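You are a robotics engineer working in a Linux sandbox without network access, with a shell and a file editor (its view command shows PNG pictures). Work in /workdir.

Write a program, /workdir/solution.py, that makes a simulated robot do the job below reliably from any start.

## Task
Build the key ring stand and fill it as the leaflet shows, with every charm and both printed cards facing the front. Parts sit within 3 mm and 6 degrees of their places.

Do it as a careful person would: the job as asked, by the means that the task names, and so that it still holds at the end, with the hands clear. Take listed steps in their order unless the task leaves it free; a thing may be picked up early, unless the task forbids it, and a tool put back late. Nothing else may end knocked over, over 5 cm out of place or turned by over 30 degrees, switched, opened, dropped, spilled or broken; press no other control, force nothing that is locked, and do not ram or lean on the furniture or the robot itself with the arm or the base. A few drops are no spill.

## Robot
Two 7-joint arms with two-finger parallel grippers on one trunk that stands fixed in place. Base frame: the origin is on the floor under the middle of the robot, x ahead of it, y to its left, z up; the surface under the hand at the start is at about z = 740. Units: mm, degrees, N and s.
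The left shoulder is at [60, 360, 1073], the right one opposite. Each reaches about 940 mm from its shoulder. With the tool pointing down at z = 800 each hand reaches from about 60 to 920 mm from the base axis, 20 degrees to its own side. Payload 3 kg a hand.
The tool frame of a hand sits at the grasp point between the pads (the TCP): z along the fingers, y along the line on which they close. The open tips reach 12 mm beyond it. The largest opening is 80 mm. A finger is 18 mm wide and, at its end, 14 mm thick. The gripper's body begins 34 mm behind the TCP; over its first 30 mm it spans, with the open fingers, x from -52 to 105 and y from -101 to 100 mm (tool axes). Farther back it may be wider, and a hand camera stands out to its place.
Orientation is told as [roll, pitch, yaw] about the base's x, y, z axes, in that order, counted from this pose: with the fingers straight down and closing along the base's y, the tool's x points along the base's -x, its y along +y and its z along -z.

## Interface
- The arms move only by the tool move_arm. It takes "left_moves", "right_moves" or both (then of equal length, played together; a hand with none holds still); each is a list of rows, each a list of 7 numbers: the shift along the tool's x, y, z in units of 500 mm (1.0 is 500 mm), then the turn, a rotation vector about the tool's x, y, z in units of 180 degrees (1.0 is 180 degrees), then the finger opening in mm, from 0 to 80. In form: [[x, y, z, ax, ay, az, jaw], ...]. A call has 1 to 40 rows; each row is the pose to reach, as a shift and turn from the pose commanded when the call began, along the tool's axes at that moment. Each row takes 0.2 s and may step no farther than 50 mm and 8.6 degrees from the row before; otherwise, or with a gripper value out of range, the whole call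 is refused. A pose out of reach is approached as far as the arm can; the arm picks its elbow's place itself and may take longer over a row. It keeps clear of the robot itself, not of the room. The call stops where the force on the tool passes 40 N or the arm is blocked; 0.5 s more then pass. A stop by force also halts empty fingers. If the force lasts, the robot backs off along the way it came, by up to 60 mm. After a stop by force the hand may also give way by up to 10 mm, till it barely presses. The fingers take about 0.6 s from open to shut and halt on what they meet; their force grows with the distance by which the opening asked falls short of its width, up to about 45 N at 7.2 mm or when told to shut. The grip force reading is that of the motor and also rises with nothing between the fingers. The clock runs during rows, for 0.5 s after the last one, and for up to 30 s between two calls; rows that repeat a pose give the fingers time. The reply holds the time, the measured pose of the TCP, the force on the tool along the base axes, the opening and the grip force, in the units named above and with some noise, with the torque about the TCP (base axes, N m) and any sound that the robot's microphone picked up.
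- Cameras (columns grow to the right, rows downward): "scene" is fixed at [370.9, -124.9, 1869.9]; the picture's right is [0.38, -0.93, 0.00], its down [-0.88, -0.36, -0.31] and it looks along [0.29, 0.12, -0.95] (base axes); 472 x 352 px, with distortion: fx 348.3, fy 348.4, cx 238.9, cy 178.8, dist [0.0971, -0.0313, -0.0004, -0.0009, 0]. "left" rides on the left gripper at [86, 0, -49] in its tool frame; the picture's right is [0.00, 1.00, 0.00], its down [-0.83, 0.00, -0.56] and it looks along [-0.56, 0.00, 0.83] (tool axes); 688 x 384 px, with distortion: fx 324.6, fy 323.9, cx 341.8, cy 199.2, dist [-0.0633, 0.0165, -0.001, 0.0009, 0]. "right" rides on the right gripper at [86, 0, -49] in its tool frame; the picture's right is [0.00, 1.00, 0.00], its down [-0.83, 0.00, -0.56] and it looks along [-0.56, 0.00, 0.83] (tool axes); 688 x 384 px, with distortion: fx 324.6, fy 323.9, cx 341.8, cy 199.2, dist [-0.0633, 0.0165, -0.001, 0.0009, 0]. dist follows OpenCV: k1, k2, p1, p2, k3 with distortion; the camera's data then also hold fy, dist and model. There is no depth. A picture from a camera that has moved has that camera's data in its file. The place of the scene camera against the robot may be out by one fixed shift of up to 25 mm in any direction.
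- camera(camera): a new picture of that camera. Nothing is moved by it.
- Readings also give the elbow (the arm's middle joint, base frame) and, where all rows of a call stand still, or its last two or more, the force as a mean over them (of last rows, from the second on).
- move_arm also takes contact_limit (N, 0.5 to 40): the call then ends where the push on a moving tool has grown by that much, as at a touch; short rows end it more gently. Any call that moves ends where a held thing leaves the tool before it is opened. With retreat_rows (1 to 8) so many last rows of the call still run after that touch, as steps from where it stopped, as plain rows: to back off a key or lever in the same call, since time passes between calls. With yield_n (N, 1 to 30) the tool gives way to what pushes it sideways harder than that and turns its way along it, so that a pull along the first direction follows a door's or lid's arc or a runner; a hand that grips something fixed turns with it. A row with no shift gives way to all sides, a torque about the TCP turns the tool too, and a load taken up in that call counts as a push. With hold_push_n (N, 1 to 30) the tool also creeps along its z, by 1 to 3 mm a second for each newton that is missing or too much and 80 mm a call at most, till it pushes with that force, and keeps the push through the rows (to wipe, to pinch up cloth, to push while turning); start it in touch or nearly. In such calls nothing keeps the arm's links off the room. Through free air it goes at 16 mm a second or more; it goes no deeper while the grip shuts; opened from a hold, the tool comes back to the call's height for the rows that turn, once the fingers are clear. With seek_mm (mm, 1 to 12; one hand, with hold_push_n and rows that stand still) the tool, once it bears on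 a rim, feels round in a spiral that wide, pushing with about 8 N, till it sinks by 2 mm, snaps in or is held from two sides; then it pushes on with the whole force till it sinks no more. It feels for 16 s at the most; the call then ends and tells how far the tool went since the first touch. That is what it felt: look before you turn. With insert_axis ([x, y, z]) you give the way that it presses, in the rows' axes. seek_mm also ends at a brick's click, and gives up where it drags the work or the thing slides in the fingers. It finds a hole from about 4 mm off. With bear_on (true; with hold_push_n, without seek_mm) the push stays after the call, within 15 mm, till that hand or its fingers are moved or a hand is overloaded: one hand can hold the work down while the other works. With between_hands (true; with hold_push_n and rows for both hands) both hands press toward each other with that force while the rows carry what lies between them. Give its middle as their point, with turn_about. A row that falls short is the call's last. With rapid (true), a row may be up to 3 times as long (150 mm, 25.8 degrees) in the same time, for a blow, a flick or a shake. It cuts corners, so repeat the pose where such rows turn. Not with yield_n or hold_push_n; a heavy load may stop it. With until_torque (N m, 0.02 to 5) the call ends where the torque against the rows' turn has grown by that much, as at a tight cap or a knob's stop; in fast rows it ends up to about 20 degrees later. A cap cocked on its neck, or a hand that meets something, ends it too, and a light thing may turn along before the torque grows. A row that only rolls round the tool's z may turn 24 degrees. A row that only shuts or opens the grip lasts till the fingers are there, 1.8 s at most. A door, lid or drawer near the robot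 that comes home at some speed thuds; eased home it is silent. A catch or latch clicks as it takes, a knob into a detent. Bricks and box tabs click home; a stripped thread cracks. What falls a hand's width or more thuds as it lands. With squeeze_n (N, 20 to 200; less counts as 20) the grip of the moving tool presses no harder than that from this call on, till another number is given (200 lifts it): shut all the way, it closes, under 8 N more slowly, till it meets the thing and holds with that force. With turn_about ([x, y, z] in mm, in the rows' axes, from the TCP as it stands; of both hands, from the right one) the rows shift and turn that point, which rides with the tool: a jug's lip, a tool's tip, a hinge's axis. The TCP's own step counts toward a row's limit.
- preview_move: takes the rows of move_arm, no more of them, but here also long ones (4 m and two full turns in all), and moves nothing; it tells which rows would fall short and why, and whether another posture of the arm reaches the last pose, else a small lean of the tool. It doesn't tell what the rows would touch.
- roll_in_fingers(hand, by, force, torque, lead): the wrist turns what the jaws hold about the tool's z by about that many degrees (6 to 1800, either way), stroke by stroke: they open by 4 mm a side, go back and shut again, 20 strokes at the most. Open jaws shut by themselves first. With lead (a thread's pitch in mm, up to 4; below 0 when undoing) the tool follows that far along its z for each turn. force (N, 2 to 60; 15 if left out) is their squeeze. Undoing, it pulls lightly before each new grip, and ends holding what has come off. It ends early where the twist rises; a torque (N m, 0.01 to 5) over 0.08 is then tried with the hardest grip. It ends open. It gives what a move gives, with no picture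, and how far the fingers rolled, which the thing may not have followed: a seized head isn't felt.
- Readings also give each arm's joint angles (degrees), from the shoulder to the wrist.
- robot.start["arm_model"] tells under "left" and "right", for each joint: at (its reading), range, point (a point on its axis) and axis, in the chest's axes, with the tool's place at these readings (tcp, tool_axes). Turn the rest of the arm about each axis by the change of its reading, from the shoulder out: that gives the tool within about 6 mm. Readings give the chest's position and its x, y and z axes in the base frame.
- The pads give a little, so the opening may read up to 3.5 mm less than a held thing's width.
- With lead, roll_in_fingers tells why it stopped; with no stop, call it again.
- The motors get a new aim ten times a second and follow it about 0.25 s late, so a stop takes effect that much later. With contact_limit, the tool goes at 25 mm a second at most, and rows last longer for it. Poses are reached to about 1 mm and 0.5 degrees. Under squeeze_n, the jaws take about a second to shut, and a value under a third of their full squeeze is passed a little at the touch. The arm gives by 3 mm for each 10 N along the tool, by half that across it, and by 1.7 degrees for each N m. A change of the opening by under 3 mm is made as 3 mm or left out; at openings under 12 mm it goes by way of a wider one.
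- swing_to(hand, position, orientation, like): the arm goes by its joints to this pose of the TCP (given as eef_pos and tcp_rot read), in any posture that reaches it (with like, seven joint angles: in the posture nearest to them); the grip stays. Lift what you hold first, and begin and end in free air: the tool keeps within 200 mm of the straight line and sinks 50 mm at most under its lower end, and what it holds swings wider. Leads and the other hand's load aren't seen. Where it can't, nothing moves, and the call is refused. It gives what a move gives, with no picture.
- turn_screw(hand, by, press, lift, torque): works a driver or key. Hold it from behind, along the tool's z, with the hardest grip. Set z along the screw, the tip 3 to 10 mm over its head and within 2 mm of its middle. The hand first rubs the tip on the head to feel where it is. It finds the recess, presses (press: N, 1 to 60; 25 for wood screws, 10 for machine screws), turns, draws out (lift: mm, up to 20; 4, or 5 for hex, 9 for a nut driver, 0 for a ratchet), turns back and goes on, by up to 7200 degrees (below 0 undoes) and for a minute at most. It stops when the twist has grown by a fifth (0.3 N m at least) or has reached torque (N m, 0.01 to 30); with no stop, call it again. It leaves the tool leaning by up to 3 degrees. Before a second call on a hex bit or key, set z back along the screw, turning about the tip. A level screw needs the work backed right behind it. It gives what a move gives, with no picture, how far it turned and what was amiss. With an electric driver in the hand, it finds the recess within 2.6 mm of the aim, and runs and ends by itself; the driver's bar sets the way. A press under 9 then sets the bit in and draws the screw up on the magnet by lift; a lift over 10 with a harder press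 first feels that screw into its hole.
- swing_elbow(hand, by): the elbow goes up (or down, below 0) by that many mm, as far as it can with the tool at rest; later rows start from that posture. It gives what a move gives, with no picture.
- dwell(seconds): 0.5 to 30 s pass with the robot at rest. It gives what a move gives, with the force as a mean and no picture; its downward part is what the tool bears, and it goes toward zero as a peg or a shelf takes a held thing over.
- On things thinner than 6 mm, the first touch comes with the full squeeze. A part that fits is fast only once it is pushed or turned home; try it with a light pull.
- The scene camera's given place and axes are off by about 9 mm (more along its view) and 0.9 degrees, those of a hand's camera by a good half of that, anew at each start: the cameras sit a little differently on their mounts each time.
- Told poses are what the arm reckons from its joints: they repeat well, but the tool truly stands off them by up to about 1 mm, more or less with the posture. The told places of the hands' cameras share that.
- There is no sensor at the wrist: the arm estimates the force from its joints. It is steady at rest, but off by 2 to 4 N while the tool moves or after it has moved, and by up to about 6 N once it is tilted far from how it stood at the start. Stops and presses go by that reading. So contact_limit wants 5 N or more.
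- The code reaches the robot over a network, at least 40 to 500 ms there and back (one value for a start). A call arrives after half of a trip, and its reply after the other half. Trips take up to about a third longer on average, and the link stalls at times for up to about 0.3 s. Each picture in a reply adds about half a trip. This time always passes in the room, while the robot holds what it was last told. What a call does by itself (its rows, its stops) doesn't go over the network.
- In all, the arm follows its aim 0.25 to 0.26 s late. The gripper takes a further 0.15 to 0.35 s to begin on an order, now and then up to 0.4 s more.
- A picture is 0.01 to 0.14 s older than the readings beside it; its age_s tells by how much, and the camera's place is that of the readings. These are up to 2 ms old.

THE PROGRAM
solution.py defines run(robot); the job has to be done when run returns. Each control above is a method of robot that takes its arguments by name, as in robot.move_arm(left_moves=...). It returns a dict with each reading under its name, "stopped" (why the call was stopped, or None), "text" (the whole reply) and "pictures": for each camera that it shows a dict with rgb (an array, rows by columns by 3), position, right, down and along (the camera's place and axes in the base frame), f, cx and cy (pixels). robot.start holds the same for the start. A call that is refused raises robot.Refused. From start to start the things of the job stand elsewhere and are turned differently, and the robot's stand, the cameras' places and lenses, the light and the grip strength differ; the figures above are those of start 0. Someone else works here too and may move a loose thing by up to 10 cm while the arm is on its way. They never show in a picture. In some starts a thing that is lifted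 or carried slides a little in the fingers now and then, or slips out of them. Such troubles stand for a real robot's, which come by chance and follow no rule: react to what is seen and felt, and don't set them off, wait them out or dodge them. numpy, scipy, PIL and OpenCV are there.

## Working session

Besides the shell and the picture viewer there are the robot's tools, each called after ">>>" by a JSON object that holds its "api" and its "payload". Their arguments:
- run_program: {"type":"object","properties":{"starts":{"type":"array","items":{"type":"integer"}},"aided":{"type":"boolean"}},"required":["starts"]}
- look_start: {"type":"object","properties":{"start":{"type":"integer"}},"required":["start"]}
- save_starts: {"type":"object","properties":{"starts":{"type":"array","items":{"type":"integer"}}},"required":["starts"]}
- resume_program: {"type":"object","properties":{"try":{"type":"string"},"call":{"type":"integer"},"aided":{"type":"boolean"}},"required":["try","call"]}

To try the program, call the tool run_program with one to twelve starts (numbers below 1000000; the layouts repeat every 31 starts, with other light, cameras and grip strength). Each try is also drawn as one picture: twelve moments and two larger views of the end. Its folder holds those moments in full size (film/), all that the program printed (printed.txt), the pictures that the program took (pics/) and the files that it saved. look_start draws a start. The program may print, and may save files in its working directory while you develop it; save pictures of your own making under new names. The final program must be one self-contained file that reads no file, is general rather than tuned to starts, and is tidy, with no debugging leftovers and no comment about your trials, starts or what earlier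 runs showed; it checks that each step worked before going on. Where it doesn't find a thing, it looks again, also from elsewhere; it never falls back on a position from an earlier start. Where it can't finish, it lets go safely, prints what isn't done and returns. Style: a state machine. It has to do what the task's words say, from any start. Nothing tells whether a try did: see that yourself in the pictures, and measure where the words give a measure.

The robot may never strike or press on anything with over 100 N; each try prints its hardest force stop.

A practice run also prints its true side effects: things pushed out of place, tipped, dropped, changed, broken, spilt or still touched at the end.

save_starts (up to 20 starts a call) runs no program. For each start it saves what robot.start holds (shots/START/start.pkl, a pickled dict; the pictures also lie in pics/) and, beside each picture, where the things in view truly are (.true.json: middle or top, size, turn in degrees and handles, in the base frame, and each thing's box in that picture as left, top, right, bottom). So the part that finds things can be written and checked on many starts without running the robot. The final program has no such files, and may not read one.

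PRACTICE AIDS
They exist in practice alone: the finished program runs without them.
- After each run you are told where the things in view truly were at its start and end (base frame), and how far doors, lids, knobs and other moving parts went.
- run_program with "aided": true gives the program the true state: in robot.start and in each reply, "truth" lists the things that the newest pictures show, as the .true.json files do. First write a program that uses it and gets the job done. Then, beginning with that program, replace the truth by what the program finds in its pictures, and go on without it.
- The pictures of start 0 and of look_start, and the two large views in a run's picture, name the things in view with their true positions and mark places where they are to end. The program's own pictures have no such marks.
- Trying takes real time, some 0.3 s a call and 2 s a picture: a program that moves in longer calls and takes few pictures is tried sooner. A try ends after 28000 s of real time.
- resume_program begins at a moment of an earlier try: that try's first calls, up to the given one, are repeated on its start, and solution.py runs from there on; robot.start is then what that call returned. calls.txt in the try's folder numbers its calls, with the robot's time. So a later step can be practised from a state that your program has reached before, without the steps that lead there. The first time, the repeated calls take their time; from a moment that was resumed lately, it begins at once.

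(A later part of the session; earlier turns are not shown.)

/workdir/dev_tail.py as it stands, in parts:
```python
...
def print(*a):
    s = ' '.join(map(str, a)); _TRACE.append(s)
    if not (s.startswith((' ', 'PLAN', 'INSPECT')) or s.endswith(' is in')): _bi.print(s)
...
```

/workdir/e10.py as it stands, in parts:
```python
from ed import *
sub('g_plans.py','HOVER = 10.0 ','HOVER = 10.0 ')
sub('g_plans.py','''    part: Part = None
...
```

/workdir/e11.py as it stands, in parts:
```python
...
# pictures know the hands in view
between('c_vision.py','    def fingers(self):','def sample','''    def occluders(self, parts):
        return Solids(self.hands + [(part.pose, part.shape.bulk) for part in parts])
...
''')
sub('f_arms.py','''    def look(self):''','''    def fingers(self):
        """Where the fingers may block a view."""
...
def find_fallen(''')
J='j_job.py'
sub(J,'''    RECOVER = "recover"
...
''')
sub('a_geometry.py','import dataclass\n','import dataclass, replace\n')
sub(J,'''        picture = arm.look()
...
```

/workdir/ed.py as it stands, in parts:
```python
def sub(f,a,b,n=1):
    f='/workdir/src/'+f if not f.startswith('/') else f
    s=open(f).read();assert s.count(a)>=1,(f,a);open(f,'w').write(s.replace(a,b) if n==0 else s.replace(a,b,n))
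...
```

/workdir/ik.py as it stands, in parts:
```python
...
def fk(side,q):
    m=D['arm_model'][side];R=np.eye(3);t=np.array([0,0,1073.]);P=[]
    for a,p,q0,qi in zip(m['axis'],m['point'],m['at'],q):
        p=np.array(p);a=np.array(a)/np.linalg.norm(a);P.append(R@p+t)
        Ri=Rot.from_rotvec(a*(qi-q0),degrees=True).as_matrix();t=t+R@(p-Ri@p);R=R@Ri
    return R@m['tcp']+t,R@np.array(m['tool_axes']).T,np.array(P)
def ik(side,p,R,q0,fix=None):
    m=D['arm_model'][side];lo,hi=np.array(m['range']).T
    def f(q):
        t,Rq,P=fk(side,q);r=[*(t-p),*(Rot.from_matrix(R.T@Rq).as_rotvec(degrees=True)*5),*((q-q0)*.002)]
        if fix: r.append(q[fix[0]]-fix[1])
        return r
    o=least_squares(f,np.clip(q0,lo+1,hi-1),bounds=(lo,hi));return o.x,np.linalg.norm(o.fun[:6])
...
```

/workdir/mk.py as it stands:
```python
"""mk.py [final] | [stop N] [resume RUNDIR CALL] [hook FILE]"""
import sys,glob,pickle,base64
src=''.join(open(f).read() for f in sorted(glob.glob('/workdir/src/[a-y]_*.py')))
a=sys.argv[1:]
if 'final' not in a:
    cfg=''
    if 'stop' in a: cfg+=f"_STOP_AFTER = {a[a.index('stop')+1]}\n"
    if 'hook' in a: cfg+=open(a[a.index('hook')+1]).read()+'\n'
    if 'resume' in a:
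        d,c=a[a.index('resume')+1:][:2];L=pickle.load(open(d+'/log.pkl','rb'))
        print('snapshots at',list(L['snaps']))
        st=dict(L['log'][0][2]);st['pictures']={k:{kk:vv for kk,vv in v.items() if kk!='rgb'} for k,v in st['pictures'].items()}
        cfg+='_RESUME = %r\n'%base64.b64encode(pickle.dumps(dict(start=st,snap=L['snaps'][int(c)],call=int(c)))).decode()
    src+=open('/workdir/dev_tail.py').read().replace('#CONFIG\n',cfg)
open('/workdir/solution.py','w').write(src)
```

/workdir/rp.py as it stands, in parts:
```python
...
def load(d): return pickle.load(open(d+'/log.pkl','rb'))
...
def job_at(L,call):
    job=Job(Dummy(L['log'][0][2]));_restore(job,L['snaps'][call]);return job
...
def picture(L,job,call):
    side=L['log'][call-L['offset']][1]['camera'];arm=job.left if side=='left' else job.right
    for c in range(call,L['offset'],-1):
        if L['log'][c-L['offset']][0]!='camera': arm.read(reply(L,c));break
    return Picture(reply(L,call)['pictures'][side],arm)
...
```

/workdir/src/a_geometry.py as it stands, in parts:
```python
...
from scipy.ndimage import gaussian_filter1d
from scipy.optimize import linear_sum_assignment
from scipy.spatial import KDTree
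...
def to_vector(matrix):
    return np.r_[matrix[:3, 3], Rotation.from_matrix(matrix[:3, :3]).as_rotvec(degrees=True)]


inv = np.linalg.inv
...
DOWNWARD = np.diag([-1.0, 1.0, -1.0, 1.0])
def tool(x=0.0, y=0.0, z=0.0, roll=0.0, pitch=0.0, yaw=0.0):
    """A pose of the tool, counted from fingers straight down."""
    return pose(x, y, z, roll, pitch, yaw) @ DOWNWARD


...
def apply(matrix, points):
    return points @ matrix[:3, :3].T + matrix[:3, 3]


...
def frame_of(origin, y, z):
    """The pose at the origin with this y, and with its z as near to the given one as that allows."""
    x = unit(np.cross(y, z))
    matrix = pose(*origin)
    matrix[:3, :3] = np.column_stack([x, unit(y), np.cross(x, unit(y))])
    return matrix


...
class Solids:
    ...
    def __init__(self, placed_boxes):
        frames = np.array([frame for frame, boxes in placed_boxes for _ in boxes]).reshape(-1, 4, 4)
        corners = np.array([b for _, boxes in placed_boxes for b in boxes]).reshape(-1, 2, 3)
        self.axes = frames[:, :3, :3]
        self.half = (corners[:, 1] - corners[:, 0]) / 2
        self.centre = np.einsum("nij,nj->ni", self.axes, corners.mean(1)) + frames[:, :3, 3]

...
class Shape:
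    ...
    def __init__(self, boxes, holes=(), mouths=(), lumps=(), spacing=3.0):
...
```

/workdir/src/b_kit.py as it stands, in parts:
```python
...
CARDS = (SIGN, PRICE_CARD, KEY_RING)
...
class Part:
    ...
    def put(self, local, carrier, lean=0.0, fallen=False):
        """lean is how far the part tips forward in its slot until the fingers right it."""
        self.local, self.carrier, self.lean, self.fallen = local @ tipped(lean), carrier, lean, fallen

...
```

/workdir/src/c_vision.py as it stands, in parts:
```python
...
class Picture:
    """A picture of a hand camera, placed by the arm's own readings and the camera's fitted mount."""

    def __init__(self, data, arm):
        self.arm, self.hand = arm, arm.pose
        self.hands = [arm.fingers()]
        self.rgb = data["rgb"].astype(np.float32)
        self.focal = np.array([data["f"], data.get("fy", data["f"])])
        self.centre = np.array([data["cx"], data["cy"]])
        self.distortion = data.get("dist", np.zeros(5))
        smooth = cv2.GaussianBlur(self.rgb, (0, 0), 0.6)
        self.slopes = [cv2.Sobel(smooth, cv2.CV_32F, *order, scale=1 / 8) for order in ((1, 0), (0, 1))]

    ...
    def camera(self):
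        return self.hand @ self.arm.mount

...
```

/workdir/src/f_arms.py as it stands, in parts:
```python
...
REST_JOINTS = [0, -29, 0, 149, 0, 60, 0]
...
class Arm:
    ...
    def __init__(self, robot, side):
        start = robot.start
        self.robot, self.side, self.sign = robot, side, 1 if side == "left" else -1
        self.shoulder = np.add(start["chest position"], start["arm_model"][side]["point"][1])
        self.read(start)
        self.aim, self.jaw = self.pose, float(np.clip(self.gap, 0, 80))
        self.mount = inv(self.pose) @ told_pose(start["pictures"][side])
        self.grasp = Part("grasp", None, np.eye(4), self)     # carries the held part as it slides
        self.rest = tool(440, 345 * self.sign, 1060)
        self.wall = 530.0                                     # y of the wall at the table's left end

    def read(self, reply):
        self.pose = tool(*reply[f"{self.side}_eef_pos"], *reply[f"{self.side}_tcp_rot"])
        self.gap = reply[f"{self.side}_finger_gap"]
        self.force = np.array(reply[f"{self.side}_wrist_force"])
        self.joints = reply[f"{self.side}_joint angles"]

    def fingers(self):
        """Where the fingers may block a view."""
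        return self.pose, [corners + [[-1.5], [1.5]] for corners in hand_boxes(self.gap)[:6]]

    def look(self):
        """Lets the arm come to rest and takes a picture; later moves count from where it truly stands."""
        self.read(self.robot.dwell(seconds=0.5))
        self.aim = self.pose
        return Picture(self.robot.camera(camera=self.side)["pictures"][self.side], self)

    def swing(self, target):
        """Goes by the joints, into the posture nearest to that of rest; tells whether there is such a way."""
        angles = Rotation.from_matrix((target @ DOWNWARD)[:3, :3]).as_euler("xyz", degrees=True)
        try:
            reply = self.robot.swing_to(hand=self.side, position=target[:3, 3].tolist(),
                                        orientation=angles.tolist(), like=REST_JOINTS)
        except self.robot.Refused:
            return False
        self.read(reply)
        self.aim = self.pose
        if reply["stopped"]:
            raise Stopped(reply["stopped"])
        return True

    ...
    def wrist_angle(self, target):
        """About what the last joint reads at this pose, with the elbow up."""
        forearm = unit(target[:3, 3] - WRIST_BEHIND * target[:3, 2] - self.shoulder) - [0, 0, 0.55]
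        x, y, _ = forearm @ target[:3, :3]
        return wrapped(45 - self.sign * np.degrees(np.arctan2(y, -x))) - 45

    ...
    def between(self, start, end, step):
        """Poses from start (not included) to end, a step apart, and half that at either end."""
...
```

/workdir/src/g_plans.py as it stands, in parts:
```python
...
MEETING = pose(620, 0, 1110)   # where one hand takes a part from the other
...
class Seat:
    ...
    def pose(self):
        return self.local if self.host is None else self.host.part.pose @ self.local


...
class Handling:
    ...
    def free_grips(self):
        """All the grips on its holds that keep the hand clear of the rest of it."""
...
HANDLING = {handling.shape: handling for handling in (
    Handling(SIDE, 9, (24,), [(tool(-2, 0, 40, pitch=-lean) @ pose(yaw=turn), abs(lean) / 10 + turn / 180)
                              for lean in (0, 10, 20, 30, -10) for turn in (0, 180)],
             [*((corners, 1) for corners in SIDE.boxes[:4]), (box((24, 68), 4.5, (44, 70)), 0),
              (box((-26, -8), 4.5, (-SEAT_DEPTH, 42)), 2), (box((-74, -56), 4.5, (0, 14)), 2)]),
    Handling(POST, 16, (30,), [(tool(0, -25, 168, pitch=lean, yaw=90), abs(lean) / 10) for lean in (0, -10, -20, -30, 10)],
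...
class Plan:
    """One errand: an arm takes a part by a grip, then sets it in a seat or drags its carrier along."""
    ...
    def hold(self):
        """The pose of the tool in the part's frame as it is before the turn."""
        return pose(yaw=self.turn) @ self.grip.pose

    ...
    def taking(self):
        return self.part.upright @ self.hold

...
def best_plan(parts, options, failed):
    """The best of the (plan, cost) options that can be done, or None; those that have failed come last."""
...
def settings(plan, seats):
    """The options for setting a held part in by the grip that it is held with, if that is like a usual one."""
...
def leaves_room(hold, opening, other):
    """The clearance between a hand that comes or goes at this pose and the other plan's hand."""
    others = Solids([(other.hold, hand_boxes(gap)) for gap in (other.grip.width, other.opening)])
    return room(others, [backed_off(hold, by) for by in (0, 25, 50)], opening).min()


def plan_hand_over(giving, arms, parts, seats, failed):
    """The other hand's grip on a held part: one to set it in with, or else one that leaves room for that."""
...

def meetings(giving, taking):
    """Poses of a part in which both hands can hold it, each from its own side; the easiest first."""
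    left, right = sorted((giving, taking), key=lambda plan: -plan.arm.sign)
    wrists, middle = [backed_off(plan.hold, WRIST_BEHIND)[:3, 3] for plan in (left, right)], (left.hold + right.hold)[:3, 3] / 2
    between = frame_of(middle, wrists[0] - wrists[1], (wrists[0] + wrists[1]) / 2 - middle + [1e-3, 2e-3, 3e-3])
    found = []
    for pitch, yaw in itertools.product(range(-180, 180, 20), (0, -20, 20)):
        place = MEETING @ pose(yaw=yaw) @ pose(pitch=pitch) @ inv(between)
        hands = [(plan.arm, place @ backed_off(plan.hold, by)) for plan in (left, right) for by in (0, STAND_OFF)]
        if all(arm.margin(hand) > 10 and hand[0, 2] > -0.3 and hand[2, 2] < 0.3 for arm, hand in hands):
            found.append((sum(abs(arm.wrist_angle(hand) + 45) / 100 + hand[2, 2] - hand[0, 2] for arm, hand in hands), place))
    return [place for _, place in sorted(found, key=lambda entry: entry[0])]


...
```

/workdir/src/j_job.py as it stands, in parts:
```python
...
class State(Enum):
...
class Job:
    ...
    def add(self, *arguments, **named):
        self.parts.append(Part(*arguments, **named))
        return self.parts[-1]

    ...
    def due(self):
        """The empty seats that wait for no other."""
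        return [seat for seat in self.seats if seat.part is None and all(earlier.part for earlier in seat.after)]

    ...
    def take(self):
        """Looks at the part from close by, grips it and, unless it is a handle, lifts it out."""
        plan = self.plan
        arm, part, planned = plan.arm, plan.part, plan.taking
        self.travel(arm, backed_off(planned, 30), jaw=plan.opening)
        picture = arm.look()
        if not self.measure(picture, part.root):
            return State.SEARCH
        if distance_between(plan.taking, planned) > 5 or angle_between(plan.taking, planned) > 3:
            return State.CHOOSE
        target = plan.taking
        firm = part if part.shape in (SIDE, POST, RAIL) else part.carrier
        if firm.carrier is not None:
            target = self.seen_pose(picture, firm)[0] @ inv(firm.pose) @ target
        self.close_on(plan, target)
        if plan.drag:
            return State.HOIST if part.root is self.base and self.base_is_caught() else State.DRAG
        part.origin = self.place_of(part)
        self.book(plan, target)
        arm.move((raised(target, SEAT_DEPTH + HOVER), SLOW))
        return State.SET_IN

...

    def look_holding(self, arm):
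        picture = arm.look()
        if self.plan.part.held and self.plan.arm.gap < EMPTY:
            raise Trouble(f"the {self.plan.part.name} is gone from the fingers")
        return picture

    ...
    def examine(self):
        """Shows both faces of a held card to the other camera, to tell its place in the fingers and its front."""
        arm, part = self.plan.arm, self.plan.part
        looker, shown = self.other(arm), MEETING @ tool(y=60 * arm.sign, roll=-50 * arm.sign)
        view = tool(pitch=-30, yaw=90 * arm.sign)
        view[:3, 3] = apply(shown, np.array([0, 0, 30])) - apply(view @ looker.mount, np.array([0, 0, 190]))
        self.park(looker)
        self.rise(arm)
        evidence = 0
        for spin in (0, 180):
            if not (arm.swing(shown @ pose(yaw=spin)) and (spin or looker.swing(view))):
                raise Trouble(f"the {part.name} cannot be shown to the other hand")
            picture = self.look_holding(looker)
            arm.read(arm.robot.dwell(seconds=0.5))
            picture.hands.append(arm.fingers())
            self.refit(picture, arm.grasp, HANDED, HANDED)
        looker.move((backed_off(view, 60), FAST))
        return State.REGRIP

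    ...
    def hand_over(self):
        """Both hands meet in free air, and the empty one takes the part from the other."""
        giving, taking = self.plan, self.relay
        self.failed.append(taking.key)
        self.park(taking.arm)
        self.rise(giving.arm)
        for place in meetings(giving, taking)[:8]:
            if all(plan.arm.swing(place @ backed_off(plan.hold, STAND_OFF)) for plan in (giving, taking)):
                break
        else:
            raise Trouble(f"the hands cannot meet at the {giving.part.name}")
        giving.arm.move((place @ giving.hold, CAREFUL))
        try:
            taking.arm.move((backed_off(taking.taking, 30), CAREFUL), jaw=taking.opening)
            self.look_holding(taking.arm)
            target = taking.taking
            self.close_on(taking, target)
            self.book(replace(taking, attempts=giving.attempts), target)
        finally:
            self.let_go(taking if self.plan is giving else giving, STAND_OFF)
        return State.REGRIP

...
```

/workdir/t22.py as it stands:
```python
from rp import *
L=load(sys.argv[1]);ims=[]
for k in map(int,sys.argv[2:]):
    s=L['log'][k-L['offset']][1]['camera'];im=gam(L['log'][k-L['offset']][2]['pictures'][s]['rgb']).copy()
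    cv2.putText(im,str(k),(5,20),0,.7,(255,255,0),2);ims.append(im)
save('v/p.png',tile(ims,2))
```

```bash
cd /workdir; cat runs/026_start74/calls.txt | sed -n '1,3p'; grep -n -A42 "FOUND red" runs/026_start74/trace.txt | cut -c1-230; grep -n -A60 "FOUND yellow" runs/026_start74/trace.txt | cut -c1-200
```

```text
1 1.6 s move_arm
2 2.7 s dwell
3 2.8 s camera
263:FOUND red fallen [587. 311. 797.] x [ 1.   -0.    0.08] z [-0.08  0.35  0.93]
264-  [choose]
265-PLAN @308 left red -> red key ring in row 1 [ 0.  0. 52.] [ 0.  0. -1.] 2
266-  [pick_up]
267-    #309 510s move l n17 [582.5 332.4 854.2] e [ 0.   0.2 -0.4 -0.1  0.4  0.4] F [ 0.6 -2.3 -0.8] gap 14.0 0.1 
268-    #310 511s dwel l n0 [582.4 331.9 854.6] e [-0.1 -0.3 -0.   0.   0.4  0.3] F [ 0.  -2.4 -0.1] gap 14.0 0.0 
269-    #311 cam left
270-    #312 513s move l n5 [585.2 321.7 826.3] e [ 0.4  0.1 -0.3 -0.1 -0.1 -0.2] F [ 0.3 -1.8 -0.6] gap 14.0 0.0 
271-    #313 514s move l n1 [585.1 321.8 826.3] e [ 0.3  0.2 -0.3 -0.1 -0.  -0.2] F [ 0.4 -1.7 -0.2] gap 1.3 33.5 
272-    #314 515s move l n5 [584.6 321.1 854.6] e [-0.2 -0.5 -0.  -0.1 -0.  -0.3] F [ 0.8 -1.5 -3. ] gap 1.3 33.5 
273-  [examine]
274-    #315 519s move l n16 [ 638.8  240.2 1060.8] e [-1.2  0.2  0.8 -0.1 -0.2 -0.4] F [ 2.8 -1.8 -2.2] gap 1.3 33.1 
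275-    #316 522s swin l n0 [ 620.5   60.2 1109.9] e [ -19.5 -179.8   49.9  -50.    -0.    -0.1] F [ 0.2 -1.5 -2.5] gap 1.3 33.4 
276-    #317 524s swin r n0 [ 621.7  -37.9 1174.7] e [182.6 307.2 115.1  23.2 -23.3  87.8] F [-0.3  0.5  1. ] gap 37.8 0.0 
277-    #318 526s dwel r n0 [ 621.7  -37.9 1174.6] e [ 0.   0.  -0.1  0.1  0.  -0.2] F [-0.3  0.8  1.1] gap 37.8 0.0 
278-    #319 cam right
279-    #320 527s dwel r n0 [ 621.7  -37.9 1174.6] e [ 0.  0.  0. -0.  0.  0.] F [-0.3  0.8  1.1] gap 37.8 0.0 
280-      fit grasp [-0.28 -0.1  -0.01 -0.16  0.22  0.05]
281-      support red 1.0
282-      fit grasp [-0.28 -0.1  -0.01 -0.16  0.22  0.06]
283-      support red 1.0
284-    #321 530s swin l n0 [ 615.5   72.8 1068.7] e [  -5.    12.6  -41.2   22.7  -75.7 -130.1] F [ 0.9 -1.8 -2.3] gap 1.3 32.9 stopped (left hand): the arm was blocked (forearm on something outside); the commanded pose is now th
285-examine: stopped (left hand): the arm was blocked (forearm on something outside); the commanded pose is now the measured one
286-  [regrip]
287-    #322 532s swin r n0 [ 564.6 -181.  1074.3] e [ -57.1 -143.1 -100.3  -23.6   11.3  -38.3] F [-0.2  2.2  0.9] gap 37.8 0.0 stopped (left hand): the arm was blocked (forearm on something outside); the commanded pose is now th
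288-regrip: stopped (left hand): the arm was blocked (forearm on something outside); the commanded pose is now the measured one
289-  [regrip]
290-    #323 534s swin r n0 [ 440.  -345.4 1059.8] e [-124.6 -164.4  -14.5   -4.1    2.9  -50.4] F [ 0.7  1.5 -0.6] gap 37.8 0.0 
291-    #324 538s swin l n0 [ 612.7  -84.5 1109.7] e [  -2.8 -157.3   41.     4.9   10.1   57.2] F [ 1.3 -2.6 -1.4] gap 1.3 32.9 
292-PLAN @324 left red -> red key ring in row 1 [ 0.  1. 52.] [-0. -0. -1.] 2
293-  [set_in]
294-    #325 542s move l n19 [612.2 -84.5 888.2] e [-0.6 -0.4  0.2 -0.   0.   0.1] F [ 1.5 -1.1 -1.6] gap 1.3 32.5 
295-    #326 544s dwel l n0 [612.2 -84.3 888.2] e [-0.6 -0.2  0.2 -0.1  0.   0.1] F [ 1.1 -1.2 -1.9] gap 1.3 32.6 
296-    #327 cam left
297-      fit base [ 1.32 -0.32  0.64  0.02  0.12  0.11]
298-      support base 0.97
299-      fit rail [-0.2  -0.29 -0.1   0.   -0.08  0.21]
300-      support rail 0.88
301-      fit rail [-0.21 -0.49 -0.5  -0.13 -0.64  0.35]
302-      support rail 0.88
303-      fit grasp [-0.14  0.31  0.26  0.04 -0.12  0.09]
304-      support red 0.83
305-      fit grasp [-1.56  0.23  1.64  0.02  0.53  0.07]
365:FOUND yellow fallen [587. 256. 796.] x [-1.    0.01 -0.08] z [-0.07  0.24  0.97]
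366-  [choose]
367-PLAN @355 left yellow -> yellow key ring in row 1 [ 0.  0. 52.] [ 0.  0. -1.] 2
368-  [pick_up]
369-    #356 598s move l n38 [583.3 269.9 855.7] e [ 0.5 -0.8 -0.2 -0.2 -0.2 -0.2] F [ 0.1 -2.7  0. ] gap 14.0 0.1 
370-    #357 599s dwel l n0 [583.3 270.1 855.7] e [ 0.5 -0.6 -0.2 -0.2 -0.2 -0.1] F [ 0.5 -1.4 -1.2] gap 14.0 0.0 
371-    #358 cam left
372-    #359 601s move l n5 [584.5 263.9 826.7] e [-0.5  0.3 -0.1 -0.1  0.3 -0.1] F [ 0.7 -1.8 -0.9] gap 14.0 0.0 
373-    #360 602s move l n1 [584.7 263.8 826.8] e [-0.3  0.2 -0.  -0.2  0.2  0. ] F [ 1.5 -2.1 -0.3] gap 1.3 32.7 
374-    #361 604s move l n5 [584.7 263.6 854.6] e [-0.3 -0.  -0.2 -0.1  0.3 -0. ] F [ 1.1 -1.8 -4. ] gap 1.3 33.0 
375-  [examine]
376-    #362 608s move l n14 [ 640.1  240.2 1059.2] e [ 0.1  0.2 -0.8 -0.   0.5  0.4] F [ 1.4 -2.  -1.6] gap 1.3 33.1 
377-    #363 610s swin l n0 [ 619.9   60.  1110. ] e [ -20.1 -180.    50.   -50.    -0.     0.1] F [ 1.  -0.9 -4.5] gap 1.3 32.4 
378-    #364 613s swin r n0 [ 622.6  -37.8 1174.6] e [182.6 307.6 114.8  23.2 -23.5  88.1] F [ 0.5  1.3 -0.7] gap 37.8 0.0 
379-    #365 614s dwel r n0 [ 622.3  -37.8 1174.3] e [-0.3  0.  -0.3  0.  -0.  -0.1] F [ 0.3  1.4 -0.5] gap 37.8 0.1 
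380-    #366 cam right
381-    #367 615s dwel r n0 [ 622.3  -37.8 1174.3] e [ 0.  0.  0. -0.  0.  0.] F [ 0.3  1.4 -0.5] gap 37.8 0.0 
382-      fit grasp [-1.13  0.2   0.29  0.49  0.71  0.14]
383-      support yellow 1.0
384-      fit grasp [-1.13  0.2   0.28  0.48  0.72  0.15]
385-      support yellow 1.0
386-examine: the yellow cannot be shown to the other hand
387-  [regrip]
388-    #368 618s swin r n0 [ 440.  -345.6 1060.4] e [-182.3 -307.8 -113.9  -23.    23.5  -88.1] F [-0.2  3.6  1.6] gap 37.8 0.1 
389-    #369 621s swin l n0 [ 613.3   30.1 1109.8] e [ -6.6 -29.9  -0.2  38.7 -39.9 -83.5] F [ 1.5 -1.3 -1.6] gap 1.3 33.3 
390-PLAN @369 left yellow -> yellow key ring in row 1 [-0.  1. 53.] [ 0.01 -0.01 -1.  ] 2
391-  [set_in]
392-    #370 623s move l n6 [613.8  29.7 889.3] e [ 0.5 -0.1  0.7 -0.1  0.1  0.1] F [ 1.8 -2.5 -0.4] gap 1.3 32.7 
393-    #371 624s dwel l n0 [613.9  29.7 889.4] e [ 0.6 -0.1  0.8 -0.1  0.1  0.1] F [ 1.9 -2.7 -1.2] gap 1.3 33.0 
394-    #372 cam left
395-      fit base [ 0.5  -0.71  0.58 -0.07  0.12 -0.1 ]
396-      support base 0.96
397-      fit rail [-0.29 -0.32 -0.06 -0.01  0.02  0.16]
398-      support rail 0.89
399-      fit rail [-0.17 -0.48 -0.69  0.11 -0.04  0.24]
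400-      support rail 0.9
401-      fit grasp [ 0.13  0.2   0.18 -0.1  -0.04  0.02]
402-      support yellow 0.82
403-      fit grasp [ 0.78  0.24 -0.43 -0.1  -0.37  0.02]
404-      support yellow 0.82
405-    #373 626s move l n3 [612.9  29.2 874.7] e [-0.5  0.3 -0.3 -0.  -0.3  0. ] F [ 2.1 -1.9 -0.1] gap 1.3 32.6 
406-    #374 627s move l n5 [613.6  29.3 866.6] e [-0.1  0.6 -0.4 -0.  -0.2  0. ] F [ 1.1 -1.7  0.2] gap 1.3 32.5 
407-    #375 629s move l n5 [614.1  28.8 861.5] e [ 0.4  0.1  3.5  0.1 -0.3  0. ] F [-0.6  1.8  8.8] gap 1.3 32.8 
408-    #376 630s move l n1 [613.5  28.9 861.4] e [-0.2  0.2  0.2  0.1 -0.3  0. ] F [ 0.2 -0.1  3.3] gap 1.3 33.4 
409-    #377 631s move l n1 [613.5  28.9 860.3] e [-0.2  0.2 -0.9  0.1 -0.3  0. ] F [-0.1  0.2  0.4] gap 14.3 0.0 
410-    #378 632s move l n3 [613.3  29.8 891.2] e [-0.2  0.7  0.  -0.  -0.3  0. ] F [ 1.9 -1.7 -3. ] gap 14.3 0.0 
411-  [check]
412-    #379 633s dwel l n0 [613.2  29.8 890.7] e [-0.3  0.7 -0.5  0.1 -0.3  0. ] F [ 2.5 -1.7 -2. ] gap 14.3 0.1 
413-    #380 cam left
414-      fit base [ 0.21  0.16  0.47 -0.03  0.09 -0.04]
415-      support base 0.89
416-      fit yellow [ 0.02  0.02 -0.01  0.    0.24 -0.06]
417-      support yellow 0.22
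418-      fit yellow [ 0.85 -0.22  0.95  0.15  4.41  0.25]
419-      support yellow 0.87
420-yellow key ring in row 1 is in
421-END 633.2
```

View /workdir/runs/026_start74/film.png

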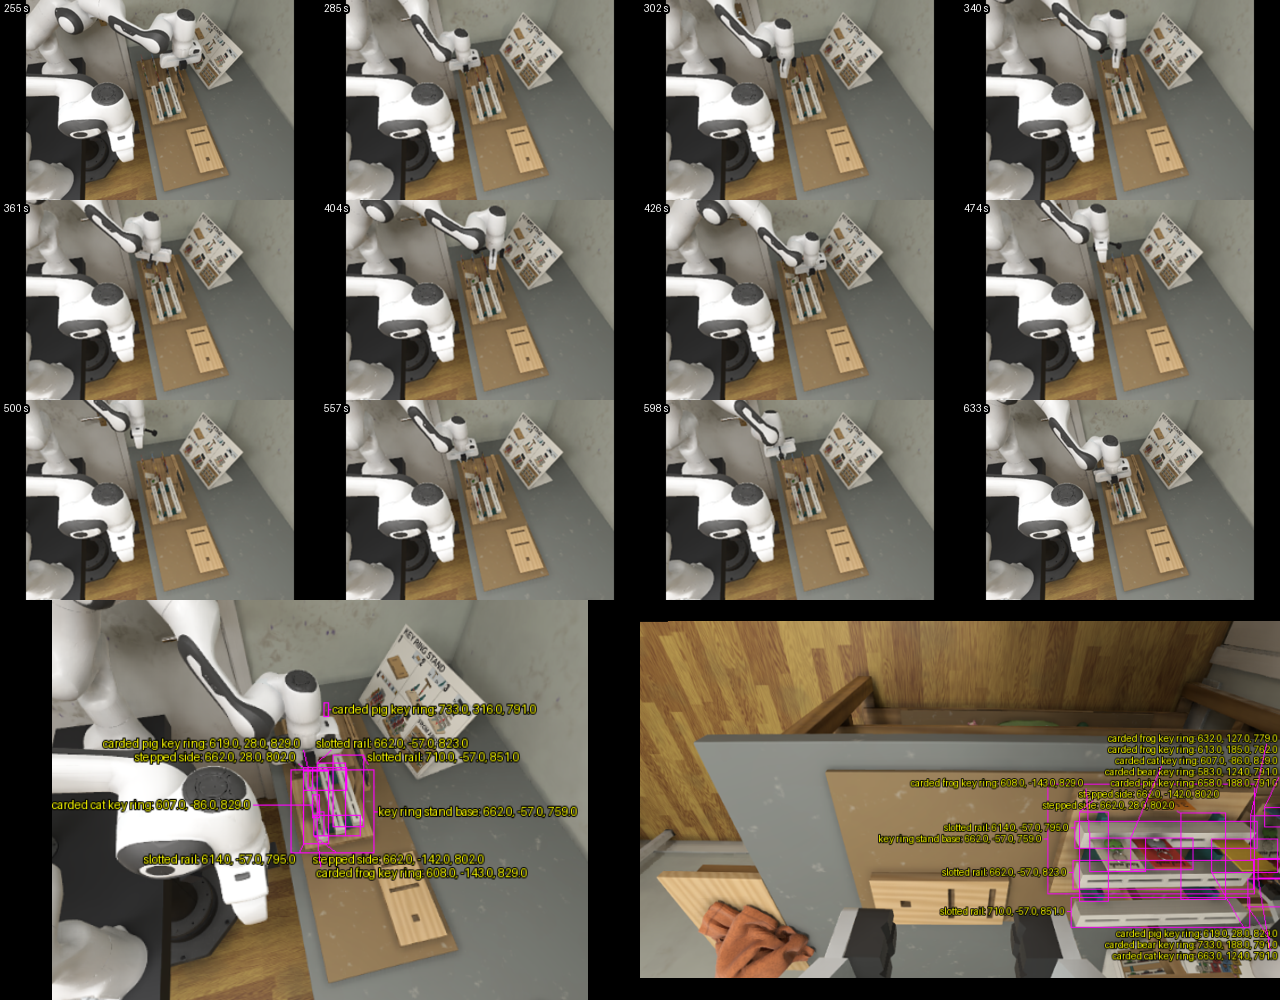

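```bash
cd /workdir; cat > t27.py <<'EOF'
from rp import *
import ik
L=load(sys.argv[1])
for k in map(int,sys.argv[2:]):
    n,a,r=L['log'][k-L['offset']]
    s=a.get('hand') or ('left' if 'left_moves' in a else 'right')
    q=np.array(r[s+'_joint angles']);P=ik.fk(s,q)[2]
    print(k,n,s,q,'elbow',r[s+'_elbow'],'wrist',P[4].round(), a.get('orientation',''))
    if n=='swing_to': print('   ',r['text'][:300].replace('\n',' | ') if r['stopped'] else '')
EOF
python t27.py runs/026_start74 315 316 317 321 322 324 363 364 369; python t22.py runs/026_start74 319 366
```

```text
315 move_arm left [ 22.5   7.9 -11.3 110.2   1.8  61.9  10.1] elbow [181.1, 327.9, 1375.1] wrist [ 551.  256. 1268.] 
316 swing_to left [-22.7  10.2  43.5 112.3  51.9  53.8 -10.7] elbow [187.9, 351.9, 1372.9] wrist [ 534.  208. 1255.] [-50.0, 0.0, 0.0]
    
317 swing_to right [-36.   16.8  66.6  99.6  12.3  59.6 -67.5] elbow [204.0, -370.9, 1366.0] wrist [ 540. -170. 1338.] [-6.3611093629270335e-15, -30.000000000000004, 90.0]
    
321 swing_to left [-44.9  43.4  86.5 107.5 -45.2  64.5 -92.8] elbow [273.9, 457.1, 1298.9] wrist [ 544.  175. 1256.] [49.99999999999999, 0.0, 180.0]
    time: 530.5 | left_eef_pos: [615.5, 72.8, 1068.7] | left_tcp_rot: [10.5, 0.5, -147.6] | left_wrist_force: [0.9, -1.8, -2.3] | left_moment: [0.29, 0.02, -0.05] | left_finger_gap: 1.3 | left_grasp_force: 32.9 | left_joint angles: [-44.9, 43.4, 86.5, 107.5, -45.2, 64.5, -92.8] | left_elbow: [273.9, 457.1, 1298.9] | righ
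322 swing_to right [-24.8  -4.1  42.4 122.2   8.3  59.  -37. ] elbow [117.9, -326.0, 1393.0] wrist [ 478. -218. 1278.] [0.0, 0.0, 0.0]
    time: 532.4 | left_eef_pos: [613.8, 71.7, 1070.8] | left_tcp_rot: [10.6, 0.6, -147.9] | left_wrist_force: [-0.3, -1.8, 0.2] | left_moment: [0.24, 0.01, 0.02] | left_finger_gap: 1.3 | left_grasp_force: 33.0 | left_joint angles: [-45.0, 43.3, 86.7, 107.6, -45.1, 64.4, -93.0] | left_elbow: [274.1, 457.0, 1300.0] | right
324 swing_to left [ 37.5  29.9   1.7  70.6  -0.6  79.5 -51.2] elbow [239.9, 219.1, 1306.2] wrist [ 546.  -28. 1317.] [-0.2865676312709415, -0.28415419808518316, -90.38838318509686]
    
363 swing_to left [-23.5  10.2  44.4 112.4  51.7  53.6 -10.3] elbow [187.9, 353.1, 1373.0] wrist [ 533.  208. 1256.] [-50.0, 0.0, 0.0]
    
364 swing_to right [-35.8  17.1  66.5  99.4  12.2  59.6 -67.5] elbow [204.9, -371.1, 1364.9] wrist [ 541. -170. 1337.] [-6.3611093629270335e-15, -30.000000000000004, 90.0]
    
369 swing_to left [ 13.   16.1  20.3  92.8  -5.4  71.4 -55.9] elbow [210.9, 296.1, 1355.1] wrist [ 539.   82. 1315.] [0.4888370460593954, -0.7055269923893187, -90.1855608738127]
    
```

View /workdir/v/p.png

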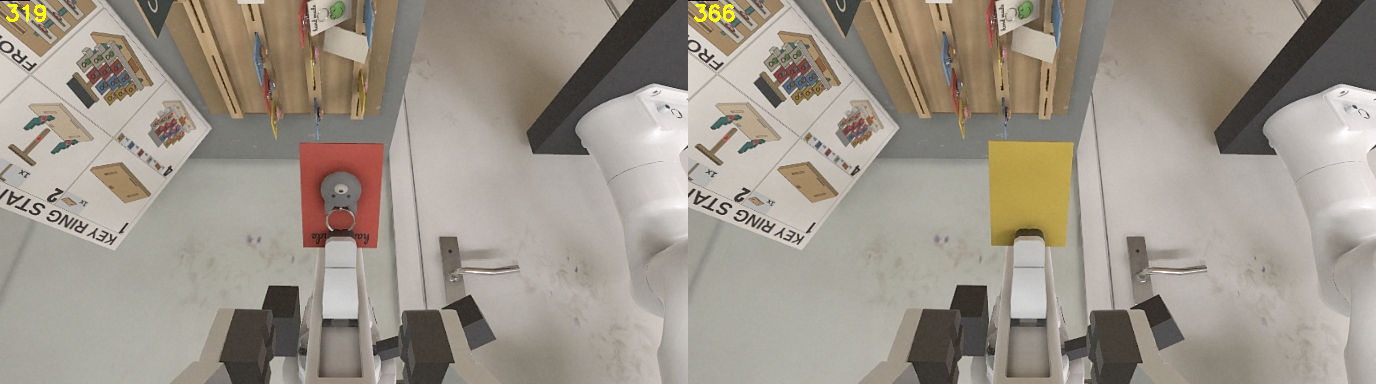

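```bash
cd /workdir; cat > e12.py <<'EOF'
from ed import *
A='f_arms.py'
sub('a_geometry.py','import linear_sum_assignment','import least_squares, linear_sum_assignment')
sub(A,'''        self.shoulder = np.add(start["chest position"], start["arm_model"][side]["point"][1])
''','''        self.model = {key: np.array(value, float) for key, value in start["arm_model"][side].items()}
        self.chest = pose(*start["chest position"])
        self.shoulder = apply(self.chest, self.model["point"][1])
''')
between(A,'    def swing(self','        self.read(reply)\n        self.aim = self.pose\n        if reply','''    def posed(self, angles):
        """The pose of the tool and the place of the elbow at these joint angles."""
        model, frames = self.model, [self.chest]
        turns = Rotation.from_rotvec(model["axis"] * (angles - model["at"])[:, None], degrees=True).as_matrix()
        for turn, point in zip(turns, model["point"]):
            frames.append(frames[-1] @ np.r_[np.c_[turn, point - turn @ point], [[0, 0, 0, 1]]])
        return frames[-1] @ frame_of(model["tcp"], *model["tool_axes"][1:]), apply(frames[3], model["point"][3])

    def posture(self, target):
        """Joint angles that reach the pose with the elbow up and off the wall, or None."""
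        def misfit(angles):
            hand, elbow = self.posed(angles)
            return np.r_[to_vector(inv(target) @ hand) * [1, 1, 1, 3, 3, 3],
                         max(self.sign * elbow[1] - 330, 0) / 20, (angles - REST_JOINTS)[:6] / 50]

        limits = self.model["range"].T + [[8], [-8]]
        guess = np.clip([*REST_JOINTS[:6], self.wrist_angle(target)], limits[0] + 1, limits[1] - 1)
        result = least_squares(misfit, guess, bounds=limits, max_nfev=40, ftol=1e-3)
        return result.x if np.abs(result.fun[:7]).max() < 1.5 else None

    def swing(self, target):
        """Goes to the pose by the joints; tells whether there is such a way."""
        turns = Rotation.from_matrix((target @ DOWNWARD)[:3, :3]).as_euler("xyz", degrees=True)
        posture = self.posture(target)
        if posture is None:
            return False
        try:
            reply = self.robot.swing_to(hand=self.side, position=target[:3, 3].tolist(),
                                        orientation=turns.tolist(), like=posture.tolist())
        except self.robot.Refused:
            return False
''')
sub('g_plans.py','''            found.append((sum(abs(arm.wrist_angle(hand) + 45) / 100 + hand[2, 2] - hand[0, 2] for arm, hand in hands), place))
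    return [place for _, place in sorted(found, key=lambda entry: entry[0])]
''','''            found.append((sum(hand[2, 2] - hand[0, 2] for arm, hand in hands) + abs(yaw) / 40, place, hands))
    for _, place, hands in sorted(found, key=lambda entry: entry[0]):
        postures = [arm.posture(hand) for arm, hand in hands]
        if all(posture is not None and posture[5] > 20 for posture in postures):
            yield place
''')
sub('j_job.py','meetings(giving, taking)[:8]','meetings(giving, taking)')
sub('j_job.py','''            arm.read(arm.robot.dwell(seconds=0.5))
''','')
sub(A,'''        """Lets the arm come to rest and takes a picture; later moves count from where it truly stands."""
        self.read(self.robot.dwell(seconds=0.5))
        self.aim = self.pose
''','''        """Lets the arms come to rest and takes a picture; later moves count from where they truly stand."""
        reply = self.robot.dwell(seconds=0.5)
        for arm in (self, *watched):
            arm.read(reply)
            arm.aim = arm.pose
''')
sub(A,'def look(self):','def look(self, *watched):')
sub(A,'''        return Picture(self.robot.camera(camera=self.side)["pictures"][self.side], self)''','''        return Picture(self.robot.camera(camera=self.side)["pictures"][self.side], self, watched)''')
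sub('c_vision.py','def __init__(self, data, arm):','def __init__(self, data, arm, watched=()):')
sub('c_vision.py','self.hands = [arm.fingers()]','self.hands = [each.fingers() for each in (arm, *watched)]')
sub('j_job.py','''            picture.hands.append(arm.fingers())
''','')
sub('j_job.py','''        picture = arm.look()
        if self.plan.part.held and''','''        picture = arm.look(*watched)
        if self.plan.part.held and''')
sub('j_job.py','def look_holding(self, arm):','def look_holding(self, arm, *watched):')
sub('j_job.py','self.look_holding(looker)','self.look_holding(looker, arm)')
sub('j_job.py','self.look_holding(taking.arm)','self.look_holding(taking.arm, giving.arm)')
EOF
python e12.py; cat > t28.py <<'EOF'
from rp import *
L=load('runs/023_start74');job=job_at(L,187)
for arm in job.arms:
    shown=MEETING @ tool(y=60 * arm.sign, roll=-50 * arm.sign)
    for T in (arm.rest,shown,shown@pose(yaw=180),tool(622,38*arm.sign,1175,pitch=-30,yaw=-90*arm.sign),tool(660,-80,1110,yaw=-90)):
        t=time.time();q=arm.posture(T);print(arm.side,q,q is not None and arm.posed(q)[1],'%.2f'%(time.time()-t))
# hand-overs from random free grips
rng=np.random.default_rng(0)
for part in [p for p in job.parts if p.name=='red'][:1]:
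  seat=[s for s in job.due() if s.wants=='white'];part.name='white'
  for k in range(12):
    g=HANDLING[part.shape].free_grips[rng.integers(462)];arm=job.arms[k%2];plan=Plan(arm,part,g,g.width+12);part.put(inv(g.pose),arm.grasp);out=[];t=time.time()
    for n in range(4):
        if best_plan(job.parts,settings(plan,seat),[]): out.append('set');break
        nx=plan_hand_over(plan,job.arms,job.parts,seat,[])
        if nx is None: out.append('none');break
        m=next(meetings(plan,nx),None)
        out.append((nx.arm.side[0],nx.hold[1:3,3].round().tolist(),nx.hold[1:3,2].round(1).tolist(),round(leaves_room(nx.hold,14,plan)),None if m is None else [(m@p.hold)[:3,2].round(1).tolist() for p in (plan,nx)]))
        plan=nx;part.put(inv(plan.grip.pose),plan.arm.grasp)
    print(arm.side[0],g.pose[1:3,3].round(),g.pose[1:3,2].round(1),*out,'%.1fs'%(time.time()-t))
EOF
python t28.py
```

```text
left [ -9.15 -29.46  10.8  149.21   6.11  59.96  -2.8 ] [ -21.31  331.27 1388.18] 0.02
left [  6.66   7.81  12.07 111.83  57.13  57.37 -13.01] [ 180.06  328.66 1375.28] 0.03
left [   6.65    7.81   12.08  111.83   57.13   57.37 -193.  ] [ 180.06  328.66 1375.28] 0.02
left [ 10.21   8.19  13.87  98.59  28.49  63.55 -76.94] [ 178.85  318.54 1374.53] 0.04
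left [ 31.96  40.5    7.75  53.58  -5.04  86.18 -51.8 ] [ 280.97  209.07 1260.38] 0.04
right [ -9.14 -29.46  10.78 149.2    6.1   59.97  -2.78] [ -21.36 -331.27 1388.16] 0.02
right [  6.64   7.81  12.07 111.82  57.13  57.39 -13.  ] [ 180.01 -328.64 1375.29] 0.04
right [   6.64    7.8    12.07  111.83   57.13   57.38 -193.  ] [ 179.96 -328.64 1375.31] 0.04
right [ 10.2    8.19  13.88  98.59  28.5   63.56 -76.94] [ 178.76 -318.53 1374.56] 0.04
right [ 40.85  20.22 -19.09  86.72   6.76  74.19 111.  ] [ 215.55 -261.12 1342.77] 0.05
l [-22.  58.] [ 0.5 -0.9] ('r', [-0.0, -13.0], [0.0, 1.0], 46, [[0.2, -1.0, -0.2], [0.2, 1.0, -0.2]]) ('l', [0.0, 52.0], [0.0, -1.0], 41, [[0.0, 1.0, -0.0], [0.0, -1.0, -0.0]]) set 0.4s
r [27. 37.] [-0.9 -0.5] ('l', [-6.0, -13.0], [0.7, 0.7], 32, [[0.1, 1.0, -0.1], [0.1, -1.0, -0.1]]) ('r', [0.0, 52.0], [0.0, -1.0], 38, [[0.3, -0.9, -0.3], [0.2, 0.9, -0.3]]) set 0.4s
l [28.  4.] [-1.   0.3] ('r', [0.0, 52.0], [0.0, -1.0], 25, [[0.4, -0.8, -0.5], [0.4, 0.8, -0.5]]) set 0.1s
r [ 15. -13.] [0. 1.] ('l', [0.0, 52.0], [0.0, -1.0], 41, [[-0.0, 1.0, 0.0], [0.0, -1.0, -0.0]]) set 0.1s
l [24. 19.] [-0.3  1. ] ('r', [-11.0, 52.0], [0.0, -1.0], 15, [[0.0, -1.0, -0.0], [0.1, 1.0, -0.2]]) set 0.1s
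r [-18. -13.] [1.  0.3] ('l', [0.0, 52.0], [0.0, -1.0], 42, [[0.4, 0.8, -0.5], [0.4, -0.8, -0.4]]) set 0.1s
l [-28.  43.] [1.  0.3] ('r', [-0.0, -13.0], [0.0, 1.0], 37, [[0.3, -0.5, -0.8], [0.3, 0.7, -0.7]]) ('l', [0.0, 52.0], [0.0, -1.0], 41, [[0.0, 1.0, -0.0], [0.0, -1.0, -0.0]]) set 0.7s
r [-28.  21.] [1. 0.] ('l', [11.0, 52.0], [0.0, -1.0], 18, [[0.2, 0.7, -0.7], [0.2, -0.7, -0.7]]) set 0.3s
l [ 12. -13.] [0.5 0.9] ('r', [0.0, 52.0], [0.0, -1.0], 38, [[0.2, -0.9, -0.2], [0.1, 1.0, -0.2]]) set 0.2s
r [-23.  48.] [ 0.3 -1. ] set 0.0s
l [27.  9.] [-0.9 -0.5] ('r', [-11.0, 52.0], [0.0, -1.0], 17, [[0.3, -0.4, -0.8], [0.3, 0.6, -0.8]]) set 0.3s
r [-27.  18.] [ 0.9 -0.5] ('l', [11.0, 52.0], [0.0, -1.0], 9, [[0.3, 0.5, -0.8], [0.3, -0.5, -0.8]]) set 0.4s
```

```bash
cd /workdir; cat > hook_over.py <<'EOF'
def _HOOK(job, R):
    inner = job.take; once = []
    def take():
        r = inner()
        if r is State.SET_IN:
            once[:] = [1]
            return State.EXAMINE if job.plan.part.shape in CARDS else State.REGRIP
        return r
    job.take = take
    real = settings
    def fake(plan, seats):
        if once: return []
        return real(plan, seats)
    globals()['settings'] = fake
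    inner2 = job.hand_over
    def hand_over():
        once[:] = []
        return inner2()
    job.hand_over = hand_over
EOF
python mk.py resume runs/023_start74 151 hook hook_over.py stop 6
```

```text
snapshots at [25, 44, 66, 83, 100, 117, 134, 151, 170, 187, 204, 221, 238, 255, 274, 291, 310, 329, 348, 367, 386, 406, 423, 440, 457, 474, 491]
```

>>> {"api": "resume_program", "payload": {"try": "runs/023_start74", "call": 151}}

```text
start 74: the program ran to its end; ended at 794 s after 310 calls; force stops 0; side effects: none; picture: runs/027_start74/film.png
truly, at the start (base frame, mm): key ring stand base middle [728.0, -59.0, 759.0], turned 9.0 degrees; stepped side middle [795.0, -280.0, 802.0], turned -90.0 degrees; stepped side middle [795.0, -350.0, 802.0], turned -90.0 degrees; slotted rail middle [572.0, -375.0, 761.0], turned -90.0 degrees; slotted rail middle [629.0, -375.0, 761.0], turned -90.0 degrees; slotted rail middle [686.0, -375.0, 761.0], turned -90.0 degrees; carded pig key ring middle [659.0, 188.0, 791.0], turned -90.0 degrees; carded pig key ring middle [584.0, 252.0, 791.0], turned -90.0 degrees; carded pig key ring middle [734.0, 316.0, 791.0], turned -90.0 degrees; carded bear key ring middle [584.0, 124.0, 791.0], turned -90.0 degrees; carded bear key ring middle [734.0, 188.0, 791.0], turned -90.0 degrees; carded bear key ring middle [659.0, 316.0, 791.0], turned -90.0 degrees; carded cat key ring middle [584.0, 316.0, 791.0], turned -90.0 degrees; carded cat key ring middle [659.0, 124.0, 791.0], turned -90.0 degrees; carded cat key ring middle [734.0, 252.0, 791.0], turned -90.0 degrees; carded frog key ring middle [659.0, 252.0, 791.0], turned -90.0 degrees
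truly, at the end (base frame, mm): key ring stand base middle [662.0, -57.0, 759.0], turned -90.0 degrees; stepped side middle [662.0, 28.0, 802.0], turned -90.0 degrees; stepped side middle [662.0, -142.0, 802.0], turned -90.0 degrees; slotted rail middle [614.0, -57.0, 795.0], turned 90.0 degrees; slotted rail middle [662.0, -57.0, 823.0], turned 90.0 degrees; slotted rail middle [710.0, -57.0, 851.0], turned -90.0 degrees; carded pig key ring middle [658.0, 188.0, 791.0], turned -90.0 degrees; carded pig key ring middle [609.0, 27.0, 829.0], turned -90.0 degrees; carded bear key ring middle [609.0, -30.0, 829.0], turned -90.0 degrees; carded bear key ring middle [733.0, 188.0, 791.0], turned -90.0 degrees; carded cat key ring middle [608.0, -86.0, 829.0], turned -90.0 degrees; carded cat key ring middle [658.0, 124.0, 791.0], turned -90.0 degrees; carded cat key ring middle [733.0, 252.0, 791.0], turned -90.0 degrees; carded frog key ring middle [733.0, 124.0, 791.0], turned -90.0 degrees; carded frog key ring middle [607.0, -143.0, 829.0], turned -90.0 degrees; sign post middle [744.0, -57.0, 849.0], turned 89.0 degrees
END 794.0
```

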